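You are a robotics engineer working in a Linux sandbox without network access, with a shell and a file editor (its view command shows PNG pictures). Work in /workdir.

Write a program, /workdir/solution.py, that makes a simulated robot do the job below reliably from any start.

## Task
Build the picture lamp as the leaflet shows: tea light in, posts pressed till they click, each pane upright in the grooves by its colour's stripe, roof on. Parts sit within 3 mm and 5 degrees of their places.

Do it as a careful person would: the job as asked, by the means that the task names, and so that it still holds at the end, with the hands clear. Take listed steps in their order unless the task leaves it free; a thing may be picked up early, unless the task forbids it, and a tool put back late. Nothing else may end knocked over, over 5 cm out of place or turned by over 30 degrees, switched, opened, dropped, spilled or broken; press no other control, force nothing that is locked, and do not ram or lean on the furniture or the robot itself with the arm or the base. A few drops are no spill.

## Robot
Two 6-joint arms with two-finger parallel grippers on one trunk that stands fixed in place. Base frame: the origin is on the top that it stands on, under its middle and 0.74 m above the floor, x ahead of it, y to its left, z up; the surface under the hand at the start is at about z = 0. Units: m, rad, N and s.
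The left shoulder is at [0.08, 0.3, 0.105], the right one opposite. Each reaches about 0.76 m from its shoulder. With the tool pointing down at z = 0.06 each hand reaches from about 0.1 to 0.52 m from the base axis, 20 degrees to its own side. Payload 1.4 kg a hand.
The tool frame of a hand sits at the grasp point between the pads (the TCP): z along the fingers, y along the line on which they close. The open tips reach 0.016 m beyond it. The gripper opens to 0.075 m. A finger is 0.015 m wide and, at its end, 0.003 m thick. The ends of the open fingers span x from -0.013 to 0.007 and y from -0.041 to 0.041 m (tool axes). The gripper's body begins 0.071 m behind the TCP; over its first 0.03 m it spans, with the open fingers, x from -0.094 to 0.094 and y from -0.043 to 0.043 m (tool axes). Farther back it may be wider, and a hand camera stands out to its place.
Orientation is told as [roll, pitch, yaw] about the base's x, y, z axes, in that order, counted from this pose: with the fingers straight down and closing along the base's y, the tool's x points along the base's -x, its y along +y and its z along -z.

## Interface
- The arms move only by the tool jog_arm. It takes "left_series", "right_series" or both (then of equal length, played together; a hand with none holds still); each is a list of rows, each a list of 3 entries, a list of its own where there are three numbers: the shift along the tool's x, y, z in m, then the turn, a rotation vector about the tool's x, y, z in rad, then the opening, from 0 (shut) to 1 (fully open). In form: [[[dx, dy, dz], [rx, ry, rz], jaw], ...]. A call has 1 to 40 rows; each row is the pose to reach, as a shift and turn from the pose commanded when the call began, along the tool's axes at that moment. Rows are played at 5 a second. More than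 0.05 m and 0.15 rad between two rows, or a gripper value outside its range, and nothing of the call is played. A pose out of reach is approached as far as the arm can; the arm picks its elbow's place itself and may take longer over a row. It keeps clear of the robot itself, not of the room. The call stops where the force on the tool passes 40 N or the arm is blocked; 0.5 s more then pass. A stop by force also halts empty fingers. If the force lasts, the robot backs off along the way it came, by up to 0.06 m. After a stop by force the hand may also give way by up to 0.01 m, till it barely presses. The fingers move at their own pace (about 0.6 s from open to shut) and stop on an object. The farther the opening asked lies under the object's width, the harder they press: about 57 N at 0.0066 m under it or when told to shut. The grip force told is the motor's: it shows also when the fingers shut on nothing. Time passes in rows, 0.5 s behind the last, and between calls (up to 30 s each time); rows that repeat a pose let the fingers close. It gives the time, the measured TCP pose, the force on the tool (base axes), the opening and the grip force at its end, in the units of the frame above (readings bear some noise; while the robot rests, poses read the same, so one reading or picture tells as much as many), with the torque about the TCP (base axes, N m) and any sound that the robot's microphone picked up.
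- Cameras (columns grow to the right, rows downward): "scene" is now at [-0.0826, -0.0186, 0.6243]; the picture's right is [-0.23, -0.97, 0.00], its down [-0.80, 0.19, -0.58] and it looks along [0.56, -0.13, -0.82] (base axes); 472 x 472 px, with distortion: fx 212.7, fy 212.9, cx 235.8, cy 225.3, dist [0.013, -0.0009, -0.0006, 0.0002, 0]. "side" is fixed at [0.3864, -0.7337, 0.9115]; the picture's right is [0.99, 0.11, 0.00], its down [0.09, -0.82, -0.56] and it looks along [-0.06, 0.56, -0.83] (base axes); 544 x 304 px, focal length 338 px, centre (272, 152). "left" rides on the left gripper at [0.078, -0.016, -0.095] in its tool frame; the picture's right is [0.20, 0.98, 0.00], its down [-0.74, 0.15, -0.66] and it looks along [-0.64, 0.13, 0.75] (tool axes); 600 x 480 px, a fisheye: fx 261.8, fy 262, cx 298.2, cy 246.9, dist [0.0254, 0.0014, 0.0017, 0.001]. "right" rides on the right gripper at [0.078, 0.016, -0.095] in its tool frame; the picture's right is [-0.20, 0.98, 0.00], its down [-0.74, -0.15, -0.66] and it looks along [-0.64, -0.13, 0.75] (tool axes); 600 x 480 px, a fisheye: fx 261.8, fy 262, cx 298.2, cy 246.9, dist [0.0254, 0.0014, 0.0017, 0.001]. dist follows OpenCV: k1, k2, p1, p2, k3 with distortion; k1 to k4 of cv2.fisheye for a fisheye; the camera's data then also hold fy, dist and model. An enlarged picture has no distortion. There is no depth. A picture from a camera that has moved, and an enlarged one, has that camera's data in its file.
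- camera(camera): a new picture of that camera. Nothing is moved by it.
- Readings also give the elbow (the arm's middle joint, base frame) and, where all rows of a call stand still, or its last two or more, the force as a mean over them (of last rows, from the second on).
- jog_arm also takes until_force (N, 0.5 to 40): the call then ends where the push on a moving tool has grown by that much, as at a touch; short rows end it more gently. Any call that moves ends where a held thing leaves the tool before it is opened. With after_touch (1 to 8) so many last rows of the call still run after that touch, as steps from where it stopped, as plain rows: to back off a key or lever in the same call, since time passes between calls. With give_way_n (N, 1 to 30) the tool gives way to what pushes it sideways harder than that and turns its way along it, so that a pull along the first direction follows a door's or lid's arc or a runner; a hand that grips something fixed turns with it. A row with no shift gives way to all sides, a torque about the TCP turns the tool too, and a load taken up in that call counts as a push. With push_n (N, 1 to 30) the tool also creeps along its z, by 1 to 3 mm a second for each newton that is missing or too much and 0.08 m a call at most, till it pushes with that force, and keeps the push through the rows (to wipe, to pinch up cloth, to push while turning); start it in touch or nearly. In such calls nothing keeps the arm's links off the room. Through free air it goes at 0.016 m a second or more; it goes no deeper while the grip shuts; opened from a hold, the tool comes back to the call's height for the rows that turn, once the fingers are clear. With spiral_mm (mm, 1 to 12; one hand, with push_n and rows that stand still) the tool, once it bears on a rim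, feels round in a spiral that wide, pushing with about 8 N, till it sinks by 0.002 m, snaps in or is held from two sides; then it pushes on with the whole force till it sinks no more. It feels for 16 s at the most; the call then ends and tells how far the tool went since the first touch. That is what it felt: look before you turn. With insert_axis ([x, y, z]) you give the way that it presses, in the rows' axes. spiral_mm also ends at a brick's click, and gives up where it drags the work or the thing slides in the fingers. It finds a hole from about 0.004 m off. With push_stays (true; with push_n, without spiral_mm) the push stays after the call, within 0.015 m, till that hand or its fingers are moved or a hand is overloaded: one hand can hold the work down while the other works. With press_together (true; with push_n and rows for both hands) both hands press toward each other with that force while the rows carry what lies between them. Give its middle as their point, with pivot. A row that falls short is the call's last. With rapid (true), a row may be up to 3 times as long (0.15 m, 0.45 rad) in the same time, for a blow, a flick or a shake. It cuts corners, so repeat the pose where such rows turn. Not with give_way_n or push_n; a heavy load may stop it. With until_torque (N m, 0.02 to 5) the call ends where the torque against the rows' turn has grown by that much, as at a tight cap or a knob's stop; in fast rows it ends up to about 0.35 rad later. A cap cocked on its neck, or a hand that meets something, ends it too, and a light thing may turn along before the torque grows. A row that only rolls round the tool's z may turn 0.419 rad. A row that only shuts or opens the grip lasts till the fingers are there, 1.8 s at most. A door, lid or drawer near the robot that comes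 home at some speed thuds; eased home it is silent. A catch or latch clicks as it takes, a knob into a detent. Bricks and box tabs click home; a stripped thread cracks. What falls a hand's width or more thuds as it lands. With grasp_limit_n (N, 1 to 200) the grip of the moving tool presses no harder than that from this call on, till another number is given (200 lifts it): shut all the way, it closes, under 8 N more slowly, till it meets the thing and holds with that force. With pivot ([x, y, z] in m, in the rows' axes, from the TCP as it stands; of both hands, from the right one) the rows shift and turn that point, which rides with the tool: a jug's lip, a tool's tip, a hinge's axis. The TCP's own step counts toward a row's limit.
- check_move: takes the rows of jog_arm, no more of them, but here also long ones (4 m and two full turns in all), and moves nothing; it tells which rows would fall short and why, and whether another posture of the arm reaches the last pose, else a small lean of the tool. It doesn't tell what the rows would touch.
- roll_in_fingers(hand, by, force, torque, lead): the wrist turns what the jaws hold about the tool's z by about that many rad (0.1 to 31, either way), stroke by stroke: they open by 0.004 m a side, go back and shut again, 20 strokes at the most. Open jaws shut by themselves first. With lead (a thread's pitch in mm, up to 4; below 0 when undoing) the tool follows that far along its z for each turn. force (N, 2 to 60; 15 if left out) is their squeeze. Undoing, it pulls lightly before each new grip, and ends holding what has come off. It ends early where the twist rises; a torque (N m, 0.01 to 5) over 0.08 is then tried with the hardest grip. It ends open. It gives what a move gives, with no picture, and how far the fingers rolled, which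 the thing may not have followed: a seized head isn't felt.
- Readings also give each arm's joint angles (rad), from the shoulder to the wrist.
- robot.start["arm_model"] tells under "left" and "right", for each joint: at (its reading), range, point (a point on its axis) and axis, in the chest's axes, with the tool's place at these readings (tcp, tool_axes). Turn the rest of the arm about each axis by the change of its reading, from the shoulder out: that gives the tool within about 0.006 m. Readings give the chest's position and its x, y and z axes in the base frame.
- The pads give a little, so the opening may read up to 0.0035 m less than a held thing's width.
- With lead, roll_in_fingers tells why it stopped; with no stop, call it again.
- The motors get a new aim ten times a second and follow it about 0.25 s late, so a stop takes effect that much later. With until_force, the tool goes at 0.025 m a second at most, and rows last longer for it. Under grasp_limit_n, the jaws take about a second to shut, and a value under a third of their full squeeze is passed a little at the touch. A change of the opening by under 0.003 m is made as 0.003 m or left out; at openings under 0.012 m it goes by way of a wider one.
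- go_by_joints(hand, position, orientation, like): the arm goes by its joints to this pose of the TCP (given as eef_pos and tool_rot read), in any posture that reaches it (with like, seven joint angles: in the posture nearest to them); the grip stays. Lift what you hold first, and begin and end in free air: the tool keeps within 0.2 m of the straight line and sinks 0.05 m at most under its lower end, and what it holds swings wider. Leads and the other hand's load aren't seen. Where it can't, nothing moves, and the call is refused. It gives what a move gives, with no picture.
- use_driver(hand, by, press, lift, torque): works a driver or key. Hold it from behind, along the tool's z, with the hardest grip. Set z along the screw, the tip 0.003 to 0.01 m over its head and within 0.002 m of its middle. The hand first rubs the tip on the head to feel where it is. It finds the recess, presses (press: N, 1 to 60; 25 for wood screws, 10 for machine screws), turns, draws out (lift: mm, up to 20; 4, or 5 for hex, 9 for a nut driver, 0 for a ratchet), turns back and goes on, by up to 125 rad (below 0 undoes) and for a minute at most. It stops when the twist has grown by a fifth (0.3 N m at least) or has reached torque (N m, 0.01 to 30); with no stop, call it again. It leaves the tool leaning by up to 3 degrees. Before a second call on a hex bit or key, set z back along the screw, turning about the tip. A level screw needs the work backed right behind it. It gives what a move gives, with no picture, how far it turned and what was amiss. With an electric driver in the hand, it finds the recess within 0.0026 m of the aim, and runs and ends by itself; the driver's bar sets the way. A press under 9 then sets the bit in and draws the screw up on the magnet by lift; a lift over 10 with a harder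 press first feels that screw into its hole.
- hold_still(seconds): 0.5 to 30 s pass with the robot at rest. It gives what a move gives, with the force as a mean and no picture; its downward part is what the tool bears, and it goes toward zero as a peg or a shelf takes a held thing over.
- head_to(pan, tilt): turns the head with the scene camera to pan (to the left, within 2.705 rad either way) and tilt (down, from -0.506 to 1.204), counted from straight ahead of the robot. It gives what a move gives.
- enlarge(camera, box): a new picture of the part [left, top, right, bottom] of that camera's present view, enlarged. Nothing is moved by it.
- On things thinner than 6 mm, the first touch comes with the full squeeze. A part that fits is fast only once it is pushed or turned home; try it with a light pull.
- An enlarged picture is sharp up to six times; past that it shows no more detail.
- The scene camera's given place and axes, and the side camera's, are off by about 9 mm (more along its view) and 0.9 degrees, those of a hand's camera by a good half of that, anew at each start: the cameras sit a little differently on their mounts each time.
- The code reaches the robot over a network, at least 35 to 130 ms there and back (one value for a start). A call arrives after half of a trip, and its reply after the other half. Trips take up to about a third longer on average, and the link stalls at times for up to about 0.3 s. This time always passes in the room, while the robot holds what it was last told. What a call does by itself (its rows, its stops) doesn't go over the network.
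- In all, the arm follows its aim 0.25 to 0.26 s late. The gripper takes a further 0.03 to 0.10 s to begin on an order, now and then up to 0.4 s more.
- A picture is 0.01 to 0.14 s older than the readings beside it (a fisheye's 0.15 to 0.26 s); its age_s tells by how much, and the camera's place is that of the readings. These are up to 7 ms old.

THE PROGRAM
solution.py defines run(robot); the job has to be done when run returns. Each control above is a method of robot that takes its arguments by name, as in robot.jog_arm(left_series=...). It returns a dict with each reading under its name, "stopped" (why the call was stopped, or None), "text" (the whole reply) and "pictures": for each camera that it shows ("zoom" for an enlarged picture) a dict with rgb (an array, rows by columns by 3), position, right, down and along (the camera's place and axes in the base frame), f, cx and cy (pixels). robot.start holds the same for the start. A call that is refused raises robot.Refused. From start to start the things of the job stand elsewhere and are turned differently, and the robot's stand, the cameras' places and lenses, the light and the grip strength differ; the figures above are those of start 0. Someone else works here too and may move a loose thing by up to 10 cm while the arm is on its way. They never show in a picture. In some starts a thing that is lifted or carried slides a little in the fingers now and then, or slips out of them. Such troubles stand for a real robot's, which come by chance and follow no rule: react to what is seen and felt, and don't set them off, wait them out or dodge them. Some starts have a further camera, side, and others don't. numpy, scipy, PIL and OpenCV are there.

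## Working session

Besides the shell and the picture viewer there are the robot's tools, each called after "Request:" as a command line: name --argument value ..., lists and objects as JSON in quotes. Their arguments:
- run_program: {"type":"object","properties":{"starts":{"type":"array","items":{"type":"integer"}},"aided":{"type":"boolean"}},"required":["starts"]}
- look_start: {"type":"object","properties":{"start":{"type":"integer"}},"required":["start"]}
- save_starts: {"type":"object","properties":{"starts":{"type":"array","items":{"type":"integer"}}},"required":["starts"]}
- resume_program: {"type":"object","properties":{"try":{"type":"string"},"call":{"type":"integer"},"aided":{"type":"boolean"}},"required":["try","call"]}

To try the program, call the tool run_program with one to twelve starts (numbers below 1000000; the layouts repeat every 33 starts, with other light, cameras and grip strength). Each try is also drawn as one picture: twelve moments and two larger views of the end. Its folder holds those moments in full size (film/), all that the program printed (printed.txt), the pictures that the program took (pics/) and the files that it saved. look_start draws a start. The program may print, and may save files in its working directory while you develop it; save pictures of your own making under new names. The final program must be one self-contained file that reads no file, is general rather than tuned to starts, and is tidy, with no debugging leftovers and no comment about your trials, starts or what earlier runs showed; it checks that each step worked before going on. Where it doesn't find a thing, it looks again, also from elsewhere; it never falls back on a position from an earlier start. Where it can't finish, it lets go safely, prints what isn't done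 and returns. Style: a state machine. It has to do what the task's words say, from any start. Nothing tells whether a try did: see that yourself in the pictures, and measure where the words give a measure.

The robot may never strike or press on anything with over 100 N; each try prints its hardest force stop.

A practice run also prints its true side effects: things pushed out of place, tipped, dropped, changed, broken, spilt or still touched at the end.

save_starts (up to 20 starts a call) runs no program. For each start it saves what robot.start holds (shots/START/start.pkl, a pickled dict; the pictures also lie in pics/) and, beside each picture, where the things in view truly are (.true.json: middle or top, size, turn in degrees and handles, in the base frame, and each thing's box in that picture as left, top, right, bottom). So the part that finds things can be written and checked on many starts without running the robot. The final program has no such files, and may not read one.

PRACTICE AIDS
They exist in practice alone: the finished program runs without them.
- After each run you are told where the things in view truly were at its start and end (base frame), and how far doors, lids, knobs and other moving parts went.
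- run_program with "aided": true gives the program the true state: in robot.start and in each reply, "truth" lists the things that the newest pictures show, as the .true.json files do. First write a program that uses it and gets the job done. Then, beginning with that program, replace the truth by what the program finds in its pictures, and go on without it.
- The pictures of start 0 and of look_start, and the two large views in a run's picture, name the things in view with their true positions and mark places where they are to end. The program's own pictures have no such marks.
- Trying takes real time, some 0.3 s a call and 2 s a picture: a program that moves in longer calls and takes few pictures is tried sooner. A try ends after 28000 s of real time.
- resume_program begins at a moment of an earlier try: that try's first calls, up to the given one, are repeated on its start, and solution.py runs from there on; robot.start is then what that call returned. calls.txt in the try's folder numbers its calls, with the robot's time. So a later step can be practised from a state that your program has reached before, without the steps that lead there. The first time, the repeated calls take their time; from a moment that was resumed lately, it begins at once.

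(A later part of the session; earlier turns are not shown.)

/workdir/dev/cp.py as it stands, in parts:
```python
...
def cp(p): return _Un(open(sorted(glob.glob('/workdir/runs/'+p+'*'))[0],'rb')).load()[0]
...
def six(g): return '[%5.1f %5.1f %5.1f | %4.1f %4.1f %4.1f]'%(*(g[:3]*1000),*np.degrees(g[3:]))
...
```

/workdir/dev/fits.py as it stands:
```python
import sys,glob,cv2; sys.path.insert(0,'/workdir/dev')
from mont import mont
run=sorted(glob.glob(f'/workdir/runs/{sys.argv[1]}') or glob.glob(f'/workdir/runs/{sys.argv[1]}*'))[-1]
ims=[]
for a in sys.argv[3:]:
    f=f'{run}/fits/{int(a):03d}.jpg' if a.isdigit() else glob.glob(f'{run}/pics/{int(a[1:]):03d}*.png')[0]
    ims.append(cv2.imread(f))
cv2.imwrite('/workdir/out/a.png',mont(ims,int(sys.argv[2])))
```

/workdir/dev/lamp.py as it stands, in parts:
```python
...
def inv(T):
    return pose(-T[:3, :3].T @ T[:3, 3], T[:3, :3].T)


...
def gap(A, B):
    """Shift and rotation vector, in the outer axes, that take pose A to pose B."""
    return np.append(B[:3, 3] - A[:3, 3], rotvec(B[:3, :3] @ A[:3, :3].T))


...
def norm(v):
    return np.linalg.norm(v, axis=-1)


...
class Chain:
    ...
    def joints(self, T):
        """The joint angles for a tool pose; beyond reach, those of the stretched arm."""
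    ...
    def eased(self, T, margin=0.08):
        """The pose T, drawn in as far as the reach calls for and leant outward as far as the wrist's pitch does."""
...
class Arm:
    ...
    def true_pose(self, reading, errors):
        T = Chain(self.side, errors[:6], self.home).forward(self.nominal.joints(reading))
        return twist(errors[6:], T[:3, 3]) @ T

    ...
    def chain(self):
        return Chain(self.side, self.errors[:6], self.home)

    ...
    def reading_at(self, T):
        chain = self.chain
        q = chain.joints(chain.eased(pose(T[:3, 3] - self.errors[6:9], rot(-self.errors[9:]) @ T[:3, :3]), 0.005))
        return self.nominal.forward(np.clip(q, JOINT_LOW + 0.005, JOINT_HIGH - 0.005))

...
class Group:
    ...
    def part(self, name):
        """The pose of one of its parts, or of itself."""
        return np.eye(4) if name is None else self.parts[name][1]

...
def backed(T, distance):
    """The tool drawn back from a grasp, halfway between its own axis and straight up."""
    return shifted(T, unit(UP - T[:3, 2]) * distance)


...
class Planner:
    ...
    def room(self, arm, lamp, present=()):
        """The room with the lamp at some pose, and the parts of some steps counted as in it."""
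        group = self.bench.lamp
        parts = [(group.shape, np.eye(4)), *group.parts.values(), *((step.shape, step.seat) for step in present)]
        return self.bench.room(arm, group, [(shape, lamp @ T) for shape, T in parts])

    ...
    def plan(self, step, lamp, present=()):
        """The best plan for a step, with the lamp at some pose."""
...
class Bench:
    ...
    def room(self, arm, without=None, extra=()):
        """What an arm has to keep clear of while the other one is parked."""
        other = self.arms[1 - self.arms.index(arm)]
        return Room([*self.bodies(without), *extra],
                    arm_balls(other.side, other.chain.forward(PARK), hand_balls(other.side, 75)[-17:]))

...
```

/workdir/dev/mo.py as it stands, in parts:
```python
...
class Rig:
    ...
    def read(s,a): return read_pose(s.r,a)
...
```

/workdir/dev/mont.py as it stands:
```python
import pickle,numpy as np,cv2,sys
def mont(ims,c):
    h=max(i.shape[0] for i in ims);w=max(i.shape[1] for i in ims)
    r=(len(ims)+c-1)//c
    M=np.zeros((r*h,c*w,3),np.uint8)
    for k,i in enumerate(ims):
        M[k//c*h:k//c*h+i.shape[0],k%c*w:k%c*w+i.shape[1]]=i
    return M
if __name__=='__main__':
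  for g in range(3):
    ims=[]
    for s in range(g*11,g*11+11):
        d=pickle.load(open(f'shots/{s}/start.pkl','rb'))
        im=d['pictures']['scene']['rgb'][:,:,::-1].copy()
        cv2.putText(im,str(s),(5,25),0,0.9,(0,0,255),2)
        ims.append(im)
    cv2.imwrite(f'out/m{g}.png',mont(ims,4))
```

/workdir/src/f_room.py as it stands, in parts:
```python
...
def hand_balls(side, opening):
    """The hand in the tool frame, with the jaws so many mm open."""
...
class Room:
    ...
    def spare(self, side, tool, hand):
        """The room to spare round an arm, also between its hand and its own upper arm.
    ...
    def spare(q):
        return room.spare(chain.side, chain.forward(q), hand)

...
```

View /workdir/out/a.png

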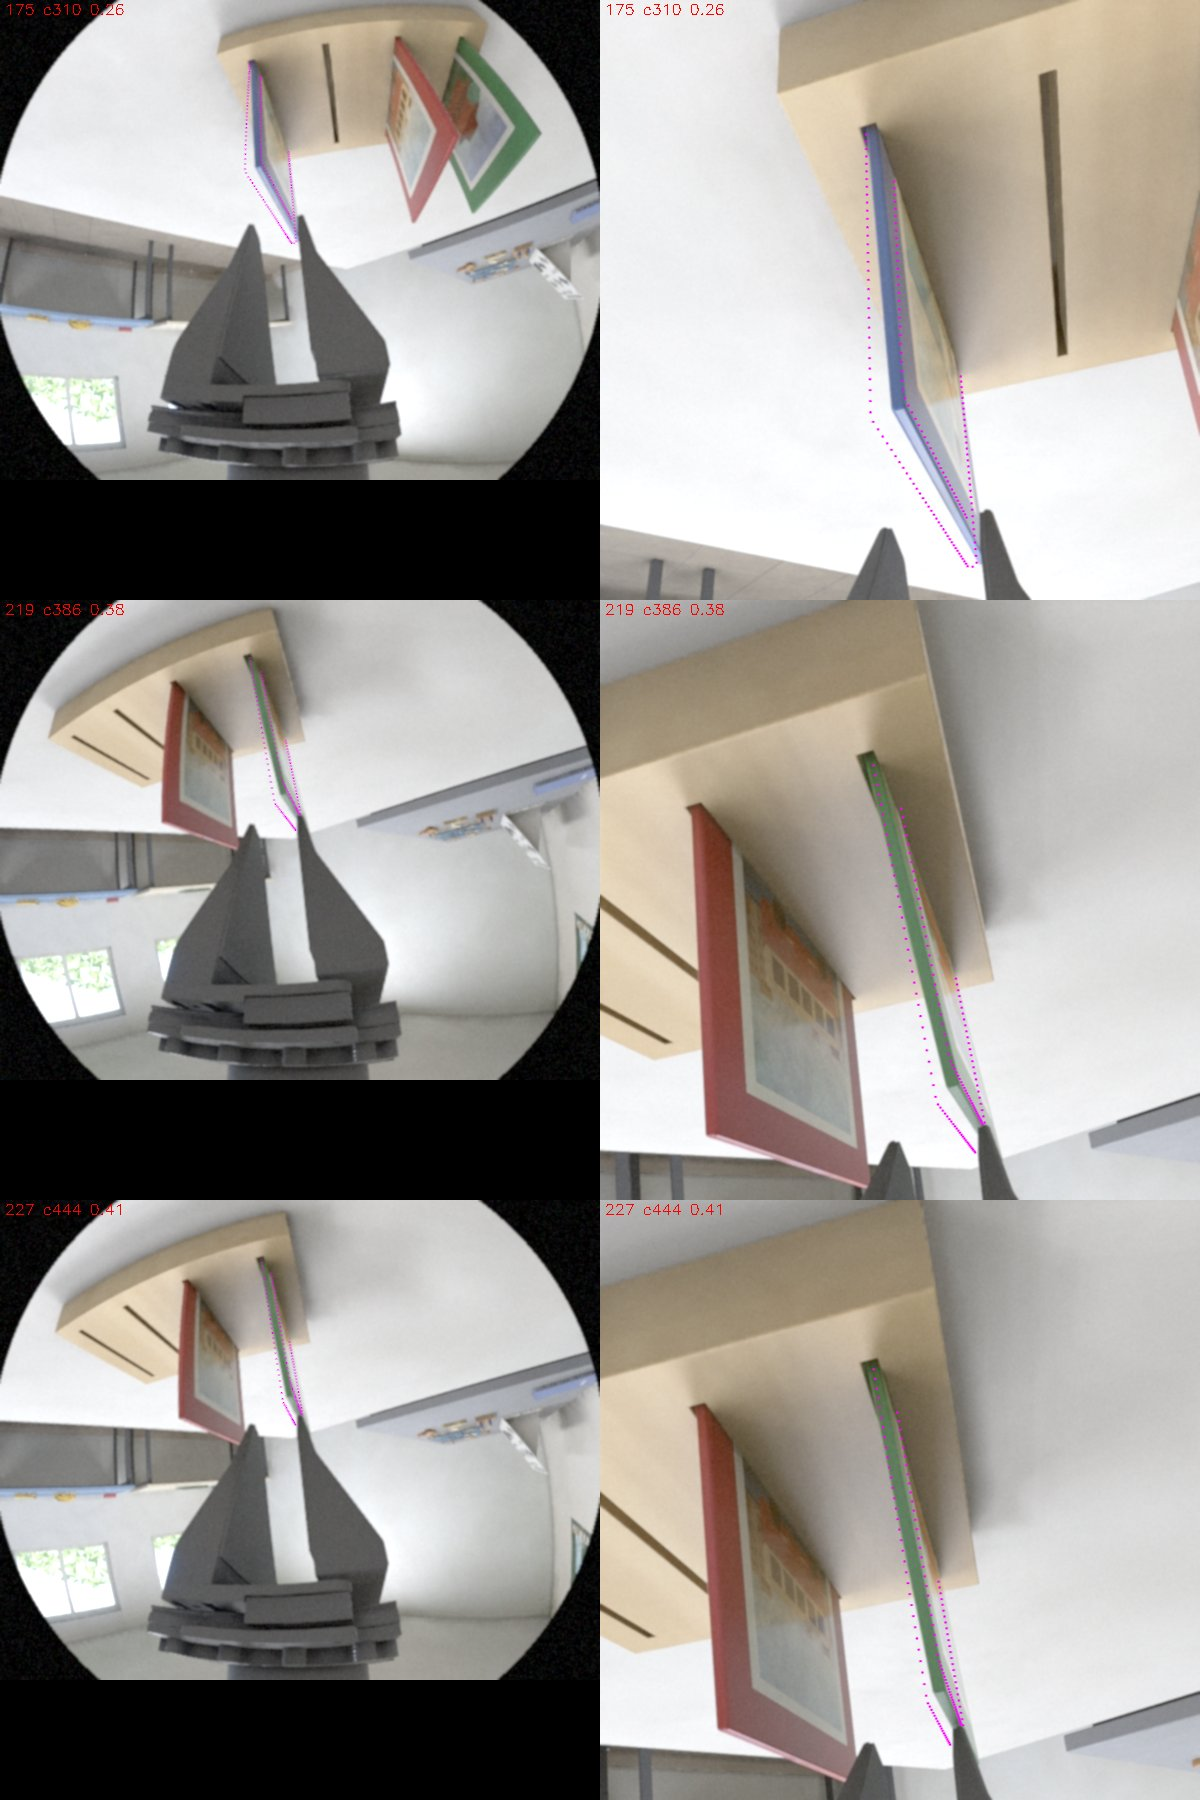

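```bash
cd /workdir && cat src/f_room.py | sed -n 1,75p; grep "c445" runs/030_start132/trace.txt | cut -c1-200 | head -1; cat > /tmp/a.py <<'E'
exec(open('/workdir/dev/cp.py').read())
j=cp('030_start132/cp/0444'); p=j.plan; a=p.arm
goal=p.source.T@p.source.part(p.name)@p.turn@p.grip
print('q goal',a.chain.joints(goal),'now',a.posture, 'backed',a.chain.joints(backed(goal,.025)))
j2=cp('030_start132/cp/0445'); b=j2.plan.arm
print(six(gap(np.eye(4),inv(goal)@a.tool)),six(gap(np.eye(4),inv(goal)@b.tool)),b.force,b.posture)
print(goal)
print(j.bench.room(a).spare(a.side,goal,hand_balls(a.side,22)))
E
python3 /tmp/a.py
```

```text
# ---------------------------------------------------------------- keeping clear
# The moving arm is a set of balls, rows of x, y, z and radius. All else is a set of rounded boxes.

TRUNK = [(pose([0, 0, 0.05]), np.array([0.02, 0.02, 0.03]), 0.035),
         (pose([-0.1, 0, 0.33], ry(-0.3)), np.array([0.0, 0.0, 0.33]), 0.05),
         *((pose(SHOULDER[side] * [1, 1, 0.5]), np.array([0.01, 0.01, 0.05]), 0.045) for side in SIDES)]
ELBOW_ROOM = 0.415


@functools.cache
def hand_balls(side, opening):
    """The hand in the tool frame, with the jaws so many mm open."""
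    rows = []
    for z in (15, 9, 2, -6, -16, -28, -42):
        x0, x1, inner, outer = (np.interp(z, FINGER[:, 0], column) for column in FINGER.T[1:])
        radius = (outer - inner) / 2
        for x in np.linspace(x0 + radius, x1 - radius, max(2, int((x1 - x0) / (radius + 5)))):
            rows += [(x, sign * (opening / 2 + inner + radius), z, radius) for sign in (-1, 1)]
    rows += [(x, y, -76, 18) for x in (-76, -54, -32, -10) for y in (-32, 0, 32)]
    rows += [(-44, 0, z, 36) for z in (-100, -130)]
    aside = -18 if side == "left" else 18
    return np.array(rows + [(88, aside, -107, 21), (55, aside / 2, -115, 12), (25, 0, -120, 14)]) * MM


def load_balls(shape, T):
    """Points along the edges of a part's boxes."""
    rows = [apply(T @ middle, corners(-half, half) * shrink) for middle, half in shape.blocks
            for shrink in (1, [0, 1, 1], [1, 0, 1], [1, 1, 0])]
    points = np.unique(np.vstack(rows).round(5), axis=0)
    return np.column_stack([points, np.zeros(len(points))])


def arm_balls(side, tool, hand):
    """The hand's balls at a tool pose, then three along the upper arm, then forearm and wrist."""
    shoulder, elbow, wrist, _ = NOMINAL[side].links(NOMINAL[side].joints(tool))
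    upper = shoulder + np.outer([0.55, 0.8, 1], elbow - shoulder)
    fore = elbow + np.outer([0.25, 0.5, 0.75, 1], wrist[:3, 3] - elbow)
    points = np.vstack([apply(tool, hand[:, :3]), upper, fore, apply(wrist, [[0, 0, WRIST], [-0.045, 0, WRIST]])])
    return np.column_stack([points, np.append(hand[:, 3], [0.04, 0.04, 0.055, 0.04, 0.04, 0.04, 0.045, 0.04, 0.04])])


class Room:
    """The table, the robot's trunk, some bodies and some balls."""

    def __init__(self, bodies, balls=()):
        boxes = [(T @ middle, half, 0.0) for shape, T in bodies for middle, half in shape.blocks]
        boxes += TRUNK + [(pose(ball[:3]), np.zeros(3), ball[3]) for ball in balls]
        self.middle, self.axes = (np.array([T[:3, part] for T, _, _ in boxes]) for part in (3, slice(3)))
        self.half, self.radius = (np.array([box[k] for box in boxes]) for k in (1, 2))

    def clearance(self, balls):
        beyond = np.abs((balls[None, :, :3] - self.middle[:, None]) @ self.axes) - self.half[:, None]
        distance = norm(np.maximum(beyond, 0)) + np.minimum(beyond.max(2), 0) - self.radius[:, None]
        return (np.minimum(distance.min(0), balls[:, 2]) - balls[:, 3]).min()

    def spare(self, side, tool, hand):
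        """The room to spare round an arm, also between its hand and its own upper arm.

        What stands beside the robot is hidden by its arms, so an elbow that leans back may not go far outward.
        """
        balls = arm_balls(side, tool, hand)
        middle, elbow = balls[[len(hand), len(hand) + 2], :3]
        axis = unit(elbow - middle)
        points = balls[:len(hand), :3] - (elbow - axis * UPPER_ARM)
        along = np.clip(points @ axis, 0, UPPER_ARM)
        apart = norm(points - np.outer(along, axis)) - hand[:, 3] - np.interp(along, [0.01, 0.05], [0.048, 0.038])
        leans_back = (elbow - SHOULDER[side])[:2] @ (tool[:3, 3] - SHOULDER[side])[:2] < 0
        return min(apart.min(), self.clearance(balls), ELBOW_ROOM - abs(elbow[1]) * leans_back)


def find_way(chain, start, goal, room, hand, margin=0.035):
    """Joint angles that lead from start to goal with room to spare, or None.

    Close to either end, no more room is asked for than there is at that end.
    """
  564 c445    jog right 9 {'until_force': 22} F [2.5, 0.1, -0.2] open 0.0216 {'stopped': 'stopped in row 6 (right hand): the force on the tool changed'}
q goal [-0.04  0.97  0.67  1.42  0.7   1.36] now [-0.    0.87  0.67  1.49  0.72  1.34] backed [-0.03  1.04  0.44  1.59  0.7   1.38]
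[-15.4 -10.1 -52.7 | -3.0 -1.9 -1.5] [-31.3   7.1 -22.1 | -2.6 -6.0  2.9] [ 2.5  0.1 -0.2] [-0.04  0.95  0.6   1.43  0.79  1.36]
[[-0.11  0.99  0.06  0.55]
 [ 0.77  0.13 -0.63 -0.39]
 [-0.63 -0.02 -0.78  0.07]
 [ 0.    0.    0.    1.  ]]
0.009499999999999936
```

```bash
cd /workdir && grep -v "   jog\|  fit\|  kf" runs/030_start100/trace.txt | cut -c1-190 | awk '/reach yellow/{f=1} f' | head -42
```

```text
  357 c329 == reach yellow pane right tilt 30 z 80 cost 0.02
  364 c334 part pane holder 1 0.96 [ -0.2  -0.1  -0.0 | -1.6 -0.3 -0.0]
  364 c334 == grasp
  372 c339 == carry
  376 c342 watch [  8.8   3.4 140.9] rot [  0.1 -11.3  -0.3] F [-6.   0.3 -5.3] lag [-0.  -1.5 -2.4] inhand [ -5.9   0.3   1.9 |  0.1 -4.4  0.2] open 2.1
  376 c342 == line_up
  379 c345 watch [  1.4   1.1 110.1] rot [-0.1 -6.3  0.2] F [-4.7  0.9 -3.2] lag [ 0.9 -0.  -1. ] inhand [ -5.9   0.4   1.9 |  0.1 -4.3  0.2] open 2.1
  381 c348 watch [  0.8   0.2 105. ] rot [-0.1 -6.5  0.1] F [3.4 0.7 9.2] lag [ 1.2 -0.3 -2.2] inhand [ -5.9   0.4   1.9 |  0.0 -4.4  0.2] open 2.1
  381 c348 == enter
  383 c351 watch [  2.1   0.  104.3] rot [-0.2 -7.   0.2] F [-0.2  0.6 12.9] lag [ 0.8 -0.6 -7.1] inhand [ -5.1   0.4   1.5 |  0.0 -3.7  0.1] open 2.1
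  383 c351 == withdraw
  385 c354 watch [ -0.2  -0.  107.2] rot [-0.3 -6.2  0.1] F [-2.3  0.1 -3.2] lag [ 1.  -0.3  1.7] inhand [ -4.5   0.3   1.2 |  0.1 -3.2  0.2] open 2.1
  385 c354 == line_up
  387 c357 watch [ -1.8   0.1 105.4] rot [-0.1 -4.6 -0.2] F [-2.5  0.7 -0.1] lag [ 1.2 -0.2 -1.2] inhand [ -2.8   0.4   0.3 |  0.1 -1.8  0.5] open 2.1
  389 c360 watch [  1.1  -0.2 104.4] rot [-0.4 -8.2  0.2] F [ 1.6  1.4 10.2] lag [ 3.3 -0.7 -2.7] inhand [ -5.1   0.3   1.5 |  0.0 -3.7  0.1] open 2.1
  389 c360 == enter
  390 c363 watch [  0.9  -0.2 104.4] rot [-0.3 -6.3  0.1] F [ 0.3 -0.2 13.2] lag [ 0.7 -0.4 -7. ] inhand [ -3.7   0.3   0.8 |  0.1 -2.6  0.2] open 2.1
  390 c363 == withdraw
  393 c366 watch [ 3.6 -0.6 96.9] rot [ 0.1 -4.5  0.2] F [ 4.8 -0.9  3. ] lag [-1.5  0.5  0.9] inhand [  2.4   0.5  11.6 | -0.3 -0.9  0.2] open 2.1
  393 c366 == line_up
  396 c369 watch [ -1.   -0.  100.4] rot [ 0.  -5.5  0.2] F [ 5.5 -0.   3.3] lag [0.5 0.3 2.1] inhand [  2.4   0.5  11.6 | -0.3 -0.9  0.2] open 2.1
  398 c372 watch [  1.    0.1 101.5] rot [-0.  -6.4  0. ] F [-2.2 -0.8 -2.9] lag [ 0.1 -0.1  0.3] inhand [  2.4   0.5  11.6 | -0.3 -0.9  0.2] open 2.1
  398 c372 == enter
  400 c375 watch [ 1.   0.1 96. ] rot [-0.  -6.3  0. ] F [ 5.3 -0.1  3.1] lag [ 0.3 -0.1  0.7] inhand [  2.4   0.5  11.6 | -0.3 -0.9  0.2] open 2.1
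  403 c379 watch [-4.  -0.2 94.2] rot [-0.  -6.3 -0.1] F [ 5.4 -0.4  2.9] lag [ 0.8 -0.6 -0. ] inhand [  2.4   0.5  11.6 | -0.3 -0.9  0.2] open 2.1
  408 c384 watch [ 0.4 -1.3 92.9] rot [ 0.1 -0.9 -0.2] F [ 1.9 -0.1 11.1] lag [ 1.1  0.6 -5.8] inhand [  2.4   0.5  11.6 | -0.3 -0.9  0.2] open 2.1
  408 c384 == withdraw
  411 c388 watch [  5.9  -2.1 111.2] rot [-0.1 -2.6 -0.2] F [-6.3  0.6 -5.6] lag [-1.4  1.3 -2.2] inhand [  2.4   0.5  11.6 | -0.3 -0.9  0.2] open 2.1
  411 c388 == line_up
  413 c391 watch [-0.3 -0.3 99.8] rot [-0.3 -5.6 -0.2] F [ 5.4 -0.7  2.1] lag [ 1.7 -0.2  2.3] inhand [  2.4   0.5  11.6 | -0.3 -0.9  0.2] open 2.1
  415 c394 watch [  1.7  -0.3 101.1] rot [-0.2 -6.3 -0.1] F [-1.4  0.2 -2.3] lag [0.8 0.6 1.1] inhand [  2.1   0.5  11.8 | -0.4 -1.1  0.1] open 2.1
  415 c394 == enter
  417 c397 watch [ 1.8 -0.1 96.7] rot [-0.2 -6.  -0.1] F [ 4.6 -0.4  2.9] lag [0.5 0.6 0.3] inhand [  2.4   0.5  11.6 | -0.3 -0.9  0.2] open 2.1
  421 c402 watch [-4.2 -0.5 94.7] rot [-0.  -5.8 -0.3] F [-0.3 -0.4  0.2] lag [ 0.3  0.7 -1.5] inhand [  2.8   0.5  11.4 | -0.3 -0.6  0.2] open 2.1
  426 c407 watch [ 1.5 -1.4 92.9] rot [ 0.2 -1.2 -0.2] F [ 2.4 -0.8 12.8] lag [ 0.7 -0.  -6.8] inhand [  2.4   0.5  11.6 | -0.3 -0.9  0.2] open 2.1
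  426 c407 == withdraw
  430 c411 watch [  7.5  -1.6 112.7] rot [ 0.2 -2.7 -0.1] F [-4.5  0.9 -3.8] lag [-1.7 -0.4 -2.7] inhand [  2.1   0.5  11.8 | -0.3 -1.1  0.1] open 2.1
  430 c411 == line_up
  432 c414 watch [ -0.8   0.6 101.2] rot [-0.  -5.6  0.1] F [ 5.8 -0.7  2.3] lag [1.6 0.8 1.1] inhand [  2.4   0.5  11.6 | -0.3 -0.9  0.2] open 2.1
  434 c417 watch [  0.8   0.8 101.7] rot [-0.  -6.   0.1] F [ 3. -1.  0.] lag [ 0.3 -1.   0.9] inhand [  2.4   0.5  11.6 | -0.3 -0.9  0.2] open 2.1
  434 c417 == enter
  435 c420 watch [ 0.3  0.8 96.5] rot [-0.  -5.7  0.1] F [ 5.4 -1.3  3.7] lag [ 0.3 -0.1  0.2] inhand [  2.8   0.5  11.4 | -0.3 -0.6  0.2] open 2.1
```

```bash
cd /workdir && cat > /tmp/a.py <<'E'
exec(open('/workdir/dev/cp.py').read())
j=cp('030_start132/cp/0444'); p=j.plan; a=p.arm
goal=p.source.T@p.source.part(p.name)@p.turn@p.grip
rel=lambda T: six(gap(np.eye(4),inv(goal)@T))
print('tool',rel(a.tool),'aim',rel(a.aim)); print('q',a.posture,a.nominal.joints(a.command))
for d in (.09,.04,.025,.015,0): print(d,rel(backed(goal,d)),rel(a.chain.eased(backed(goal,d))),rel(a.true_pose(a.reading_at(backed(goal,d)),a.errors)),a.nominal.joints(a.reading_at(backed(goal,d))))
print(a.errors)
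E
python3 /tmp/a.py; grep "jog" runs/030_start132/trace.txt | grep -v grasp_limit | grep -v "'until_force': 22} .* {}$" | cut -c1-250 | tail -8; python3 dev/fits.py 030_start100 2 $(grep "c342\|c366" runs/030_start100/trace.txt | grep " fit " | awk '{print $4}' | tr '\n' ' ' | cut -d' ' -f3,4,5) ; grep "c338\|c342\|c366" runs/030_start100/trace.txt | cut -c1-150
```

```text
tool [-15.4 -10.1 -52.7 | -3.0 -1.9 -1.5] aim [-10.6  -2.7 -42.6 | -3.5 -1.2 -0.4]
q [-0.    0.87  0.67  1.49  0.72  1.34] [-0.01  0.88  0.69  1.44  0.71  1.35]
0.09 [-30.0  -1.1 -84.8 |  0.0  0.0  0.0] [-26.0 -41.9 -86.9 | -4.6 -0.6  3.7] [-26.2 -37.9 -86.9 | -3.2 -0.5  2.6] [0.01 0.72 0.79 1.53 0.7  1.43]
0.04 [-13.4  -0.5 -37.7 |  0.0  0.0  0.0] [-11.7 -13.4 -38.6 | -1.8 -0.3  1.4] [-12.0 -10.4 -38.5 | -1.1 -0.2  0.9] [-0.02  0.91  0.64  1.51  0.7   1.39]
0.025 [ -8.3  -0.3 -23.6 |  0.0  0.0  0.0] [ -7.5  -6.2 -24.0 | -1.1 -0.2  0.9] [ -7.9  -3.3 -23.8 | -0.4 -0.1  0.3] [-0.03  0.98  0.57  1.52  0.7   1.37]
0.015 [ -5.0  -0.2 -14.1 |  0.0  0.0  0.0] [ -4.7  -2.2 -14.3 | -0.7 -0.1  0.6] [ -5.0  -0.2 -14.1 |  0.0  0.0 -0.0] [-0.04  1.    0.56  1.51  0.69  1.37]
0 [  0.0   0.0   0.0 |  0.0  0.0  0.0] [  0.0   0.0   0.0 |  0.0  0.0  0.0] [  0.0   0.0   0.0 | -0.0 -0.0  0.0] [-0.05  0.97  0.67  1.41  0.69  1.35]
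[ 0.01 -0.01 -0.   -0.02 -0.02  0.01  0.    0.    0.   -0.   -0.    0.  ]
  114 c115    jog right 3 {} F [1.4, 0.2, 15.2] open 0.0151 {'heard': 'snap'}
  154 c153    jog right 3 {} F [-1.4, -1.8, 14.6] open 0.0151 {'heard': 'snap'}
  201 c206    jog right 3 {} F [-2.0, -2.4, 15.2] open 0.0151 {'heard': 'snap'}
  247 c248    jog right 3 {} F [-0.6, -1.1, 15.3] open 0.0151 {'heard': 'snap'}
  564 c445    jog right 9 {'until_force': 22} F [2.5, 0.1, -0.2] open 0.0216 {'stopped': 'stopped in row 6 (right hand): the force on the tool changed'}
  370 c338    fit 186 sup 0.96/195 [ -1.0   0.4   0.4 | -0.2 -0.0 -0.2] sd [0.1 0.1 0.1] 
  370 c338    kf right pane holder chi 1.5 off [ 0.1  0.5  0.1  1.5 -0.8  0.8] slop [  0.5  -0.0  -0.3 |  0.1  0.1  0.2] at [ 229.2 -108. ] -145.2
  376 c342    fit 187 sup 0.80/933 [ -0.2   1.4  -0.9 | -0.1  0.3 -0.0] sd [0.1 0.1 0.2] [0.78, 0.71, 0.86, 0.79, 0.78, 0.83, 0.83]
  376 c342    fit 188 sup 0.77/1066 [ -0.0  -0.1   0.1 |  0.0  0.1  0.0] sd [0.1 0.1 0.2] [0.79, 0.77, 0.7, 0.78, 0.83]
  376 c342    kf right base chi 1.0 off [ 0.   0.5  0.1  1.5 -0.8  0.6] slop [ -0.3   0.4   0.6 |  0.1 -0.2  0.1] at [360.   40.1] 48.8
  376 c342    fit 189 sup 0.71/211 [ -0.2   0.2   0.0 |  0.1  0.1 -0.2] sd [1.9 1.5 1.4] 
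  376 c342 watch [  8.8   3.4 140.9] rot [  0.1 -11.3  -0.3] F [-6.   0.3 -5.3] lag [-0.  -1.5 -2.4] inhand [ -5.9   0.3   1.9 |  0.1 -4.4  0.2] open 
  376 c342 == line_up
  393 c366    fit 204 sup 0.80/1281 [  0.0  -0.4   1.6 |  0.1 -0.2 -0.0] sd [0.  0.  0.1] [0.76, 0.82, 0.76, 0.81, 0.85]
  393 c366    kf right base chi 9.4 off [ 0.   0.4 -0.   1.5 -0.8  0.6] slop [ -0.3   1.0   1.0 |  0.1 -0.3  0.1] at [360.   39.8] 48.7
  393 c366    fit 205 sup 0.55/217 [ -0.3   0.2  -0.0 |  0.3  0.3 -0.1] sd [1.5 1.3 1.2] 
  393 c366    fit 206 sup 0.72/214 [  0.0   0.1   0.4 | -0.3  0.2  0.0] sd [1.6 1.2 1.2] 
  393 c366    fit 207 sup 0.55/218 [ -0.6  -0.6  -2.1 | -2.0  1.5 -0.1] sd [1.9 1.5 1.4] 
  393 c366    fit 208 sup 0.45/209 [ -0.1  -0.2  -0.4 | -0.6  0.4 -0.0] sd [2.7 2.2 1.8] 
  393 c366    fit 209 sup 0.86/227 [ -3.3  -3.9  -1.4 | -1.3  1.6  0.0] sd [1.4 1.  1. ] 
  393 c366    fit 210 sup 0.66/233 [ -0.5  -0.3  -1.9 | -2.8  2.5  0.3] sd [1.9 1.5 1.6] 
  393 c366    fit 211 sup 0.49/238 [ -0.2  -0.2  -0.4 | -2.0  1.5  0.2] sd [2.3 1.8 1.9] 
  393 c366    fit 212 sup 0.74/238 [  0.1   0.4  -0.6 | -3.4  2.8  0.2] sd [1.6 1.2 1.7] 
  393 c366 watch [ 3.6 -0.6 96.9] rot [ 0.1 -4.5  0.2] F [ 4.8 -0.9  3. ] lag [-1.5  0.5  0.9] inhand [  2.4   0.5  11.6 | -0.3 -0.9  0.2] open 2.1
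  393 c366 == line_up
```

```bash
cd /workdir && cat > /tmp/a.py <<'E'
exec(open('/workdir/dev/cp.py').read())
rows=[]
for f in sorted(glob.glob('/workdir/runs/030_*/cp/*_grasp.pkl'))+['/workdir/runs/030_start132/cp/0386','/workdir/runs/030_start132/cp/0415']:
    j=cp(f[14:]); a=j.plan.arm
    rows.append((norm(gap(a.command,a.reading)[:3]),f[14:38],j.plan.step.name,six(gap(a.command,a.reading)),a.posture,(a.posture-a.nominal.joints(a.command))*1000,a.force))
rows.sort(key=lambda r:-r[0])
for r in rows[:8]: print(*r[1:])
print(np.percentile([r[0] for r in rows],[25,50,75,90])*1000)
E
python3 /tmp/a.py
```

```text
030_start132/cp/0415 green pane [ -7.0   3.1  11.4 | -0.5  0.5  0.7] [-0.    0.85  0.71  1.46  0.71  1.34] [  8.77 -26.34   2.95  29.45   7.6   -5.28] [-4.   5.5 14.4]
030_start132/cp/0444_gra green pane [ -7.2   1.8  11.3 | -0.8  1.0  0.5] [-0.    0.87  0.67  1.49  0.72  1.34] [  8.23 -12.32 -20.35  47.65  14.32  -3.56] [-6.3  5.5 16.6]
030_start132/cp/0386 green pane [ -3.5   0.7  11.0 | -0.6 -0.5  0.0] [-0.01  0.86  0.69  1.46  0.72  1.35] [  4.89 -23.89   2.49  14.94  11.33   3.83] [-7.6  3.4 11.2]
030_start132/cp/0325_gra blue pane [ -0.0  -2.2   2.5 | -0.4 -0.0 -0.5] [-0.16  0.32  1.46  1.21  0.53  1.21] [ -3.     3.2  -13.22  12.14   7.08   6.3 ] [-0.1  1.5  1.4]
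030_start146/cp/0058_gra post 2 [ -1.1   0.1   3.1 | -0.3 -0.2  0.3] [ 0.04  0.27  1.5   0.84 -0.08 -0.21] [ 2.43 -7.13 -2.    5.84  3.98 -5.12] [-0.5 -0.9  1.6]
030_start122/cp/0062_gra post 1 [ -1.9  -1.8  -1.8 | -0.3  0.2  0.3] [ 0.93 -0.55  2.17  1.25  0.17  0.62] [ 3.91 -4.96  8.63  2.93  0.85 -0.91] [ 0.1 -0.3 -1.2]
030_start132/cp/0256_gra yellow pane [ -1.3  -1.6   2.4 | -0.4  0.0 -0.3] [-0.13  0.49  1.23  1.3   0.53  1.25] [-1.46 -2.76 -4.06  8.04  7.37  3.99] [-0.5  0.9  0.4]
030_start122/cp/0144_gra post 4 [ -2.5  -0.6   1.6 | -0.2  0.1  0.7] [ 1.12 -0.3   2.02  1.18 -0.28 -0.7 ] [ 8.78 -1.69 -5.52 11.32 -0.88 -4.  ] [ 1.2 -1.   2.1]
[1.45 1.77 2.34 3.14]
```

```bash
cd /workdir && python3 dev/fits.py 030_start100 1 189 205 209
```

```text
(no output)
```

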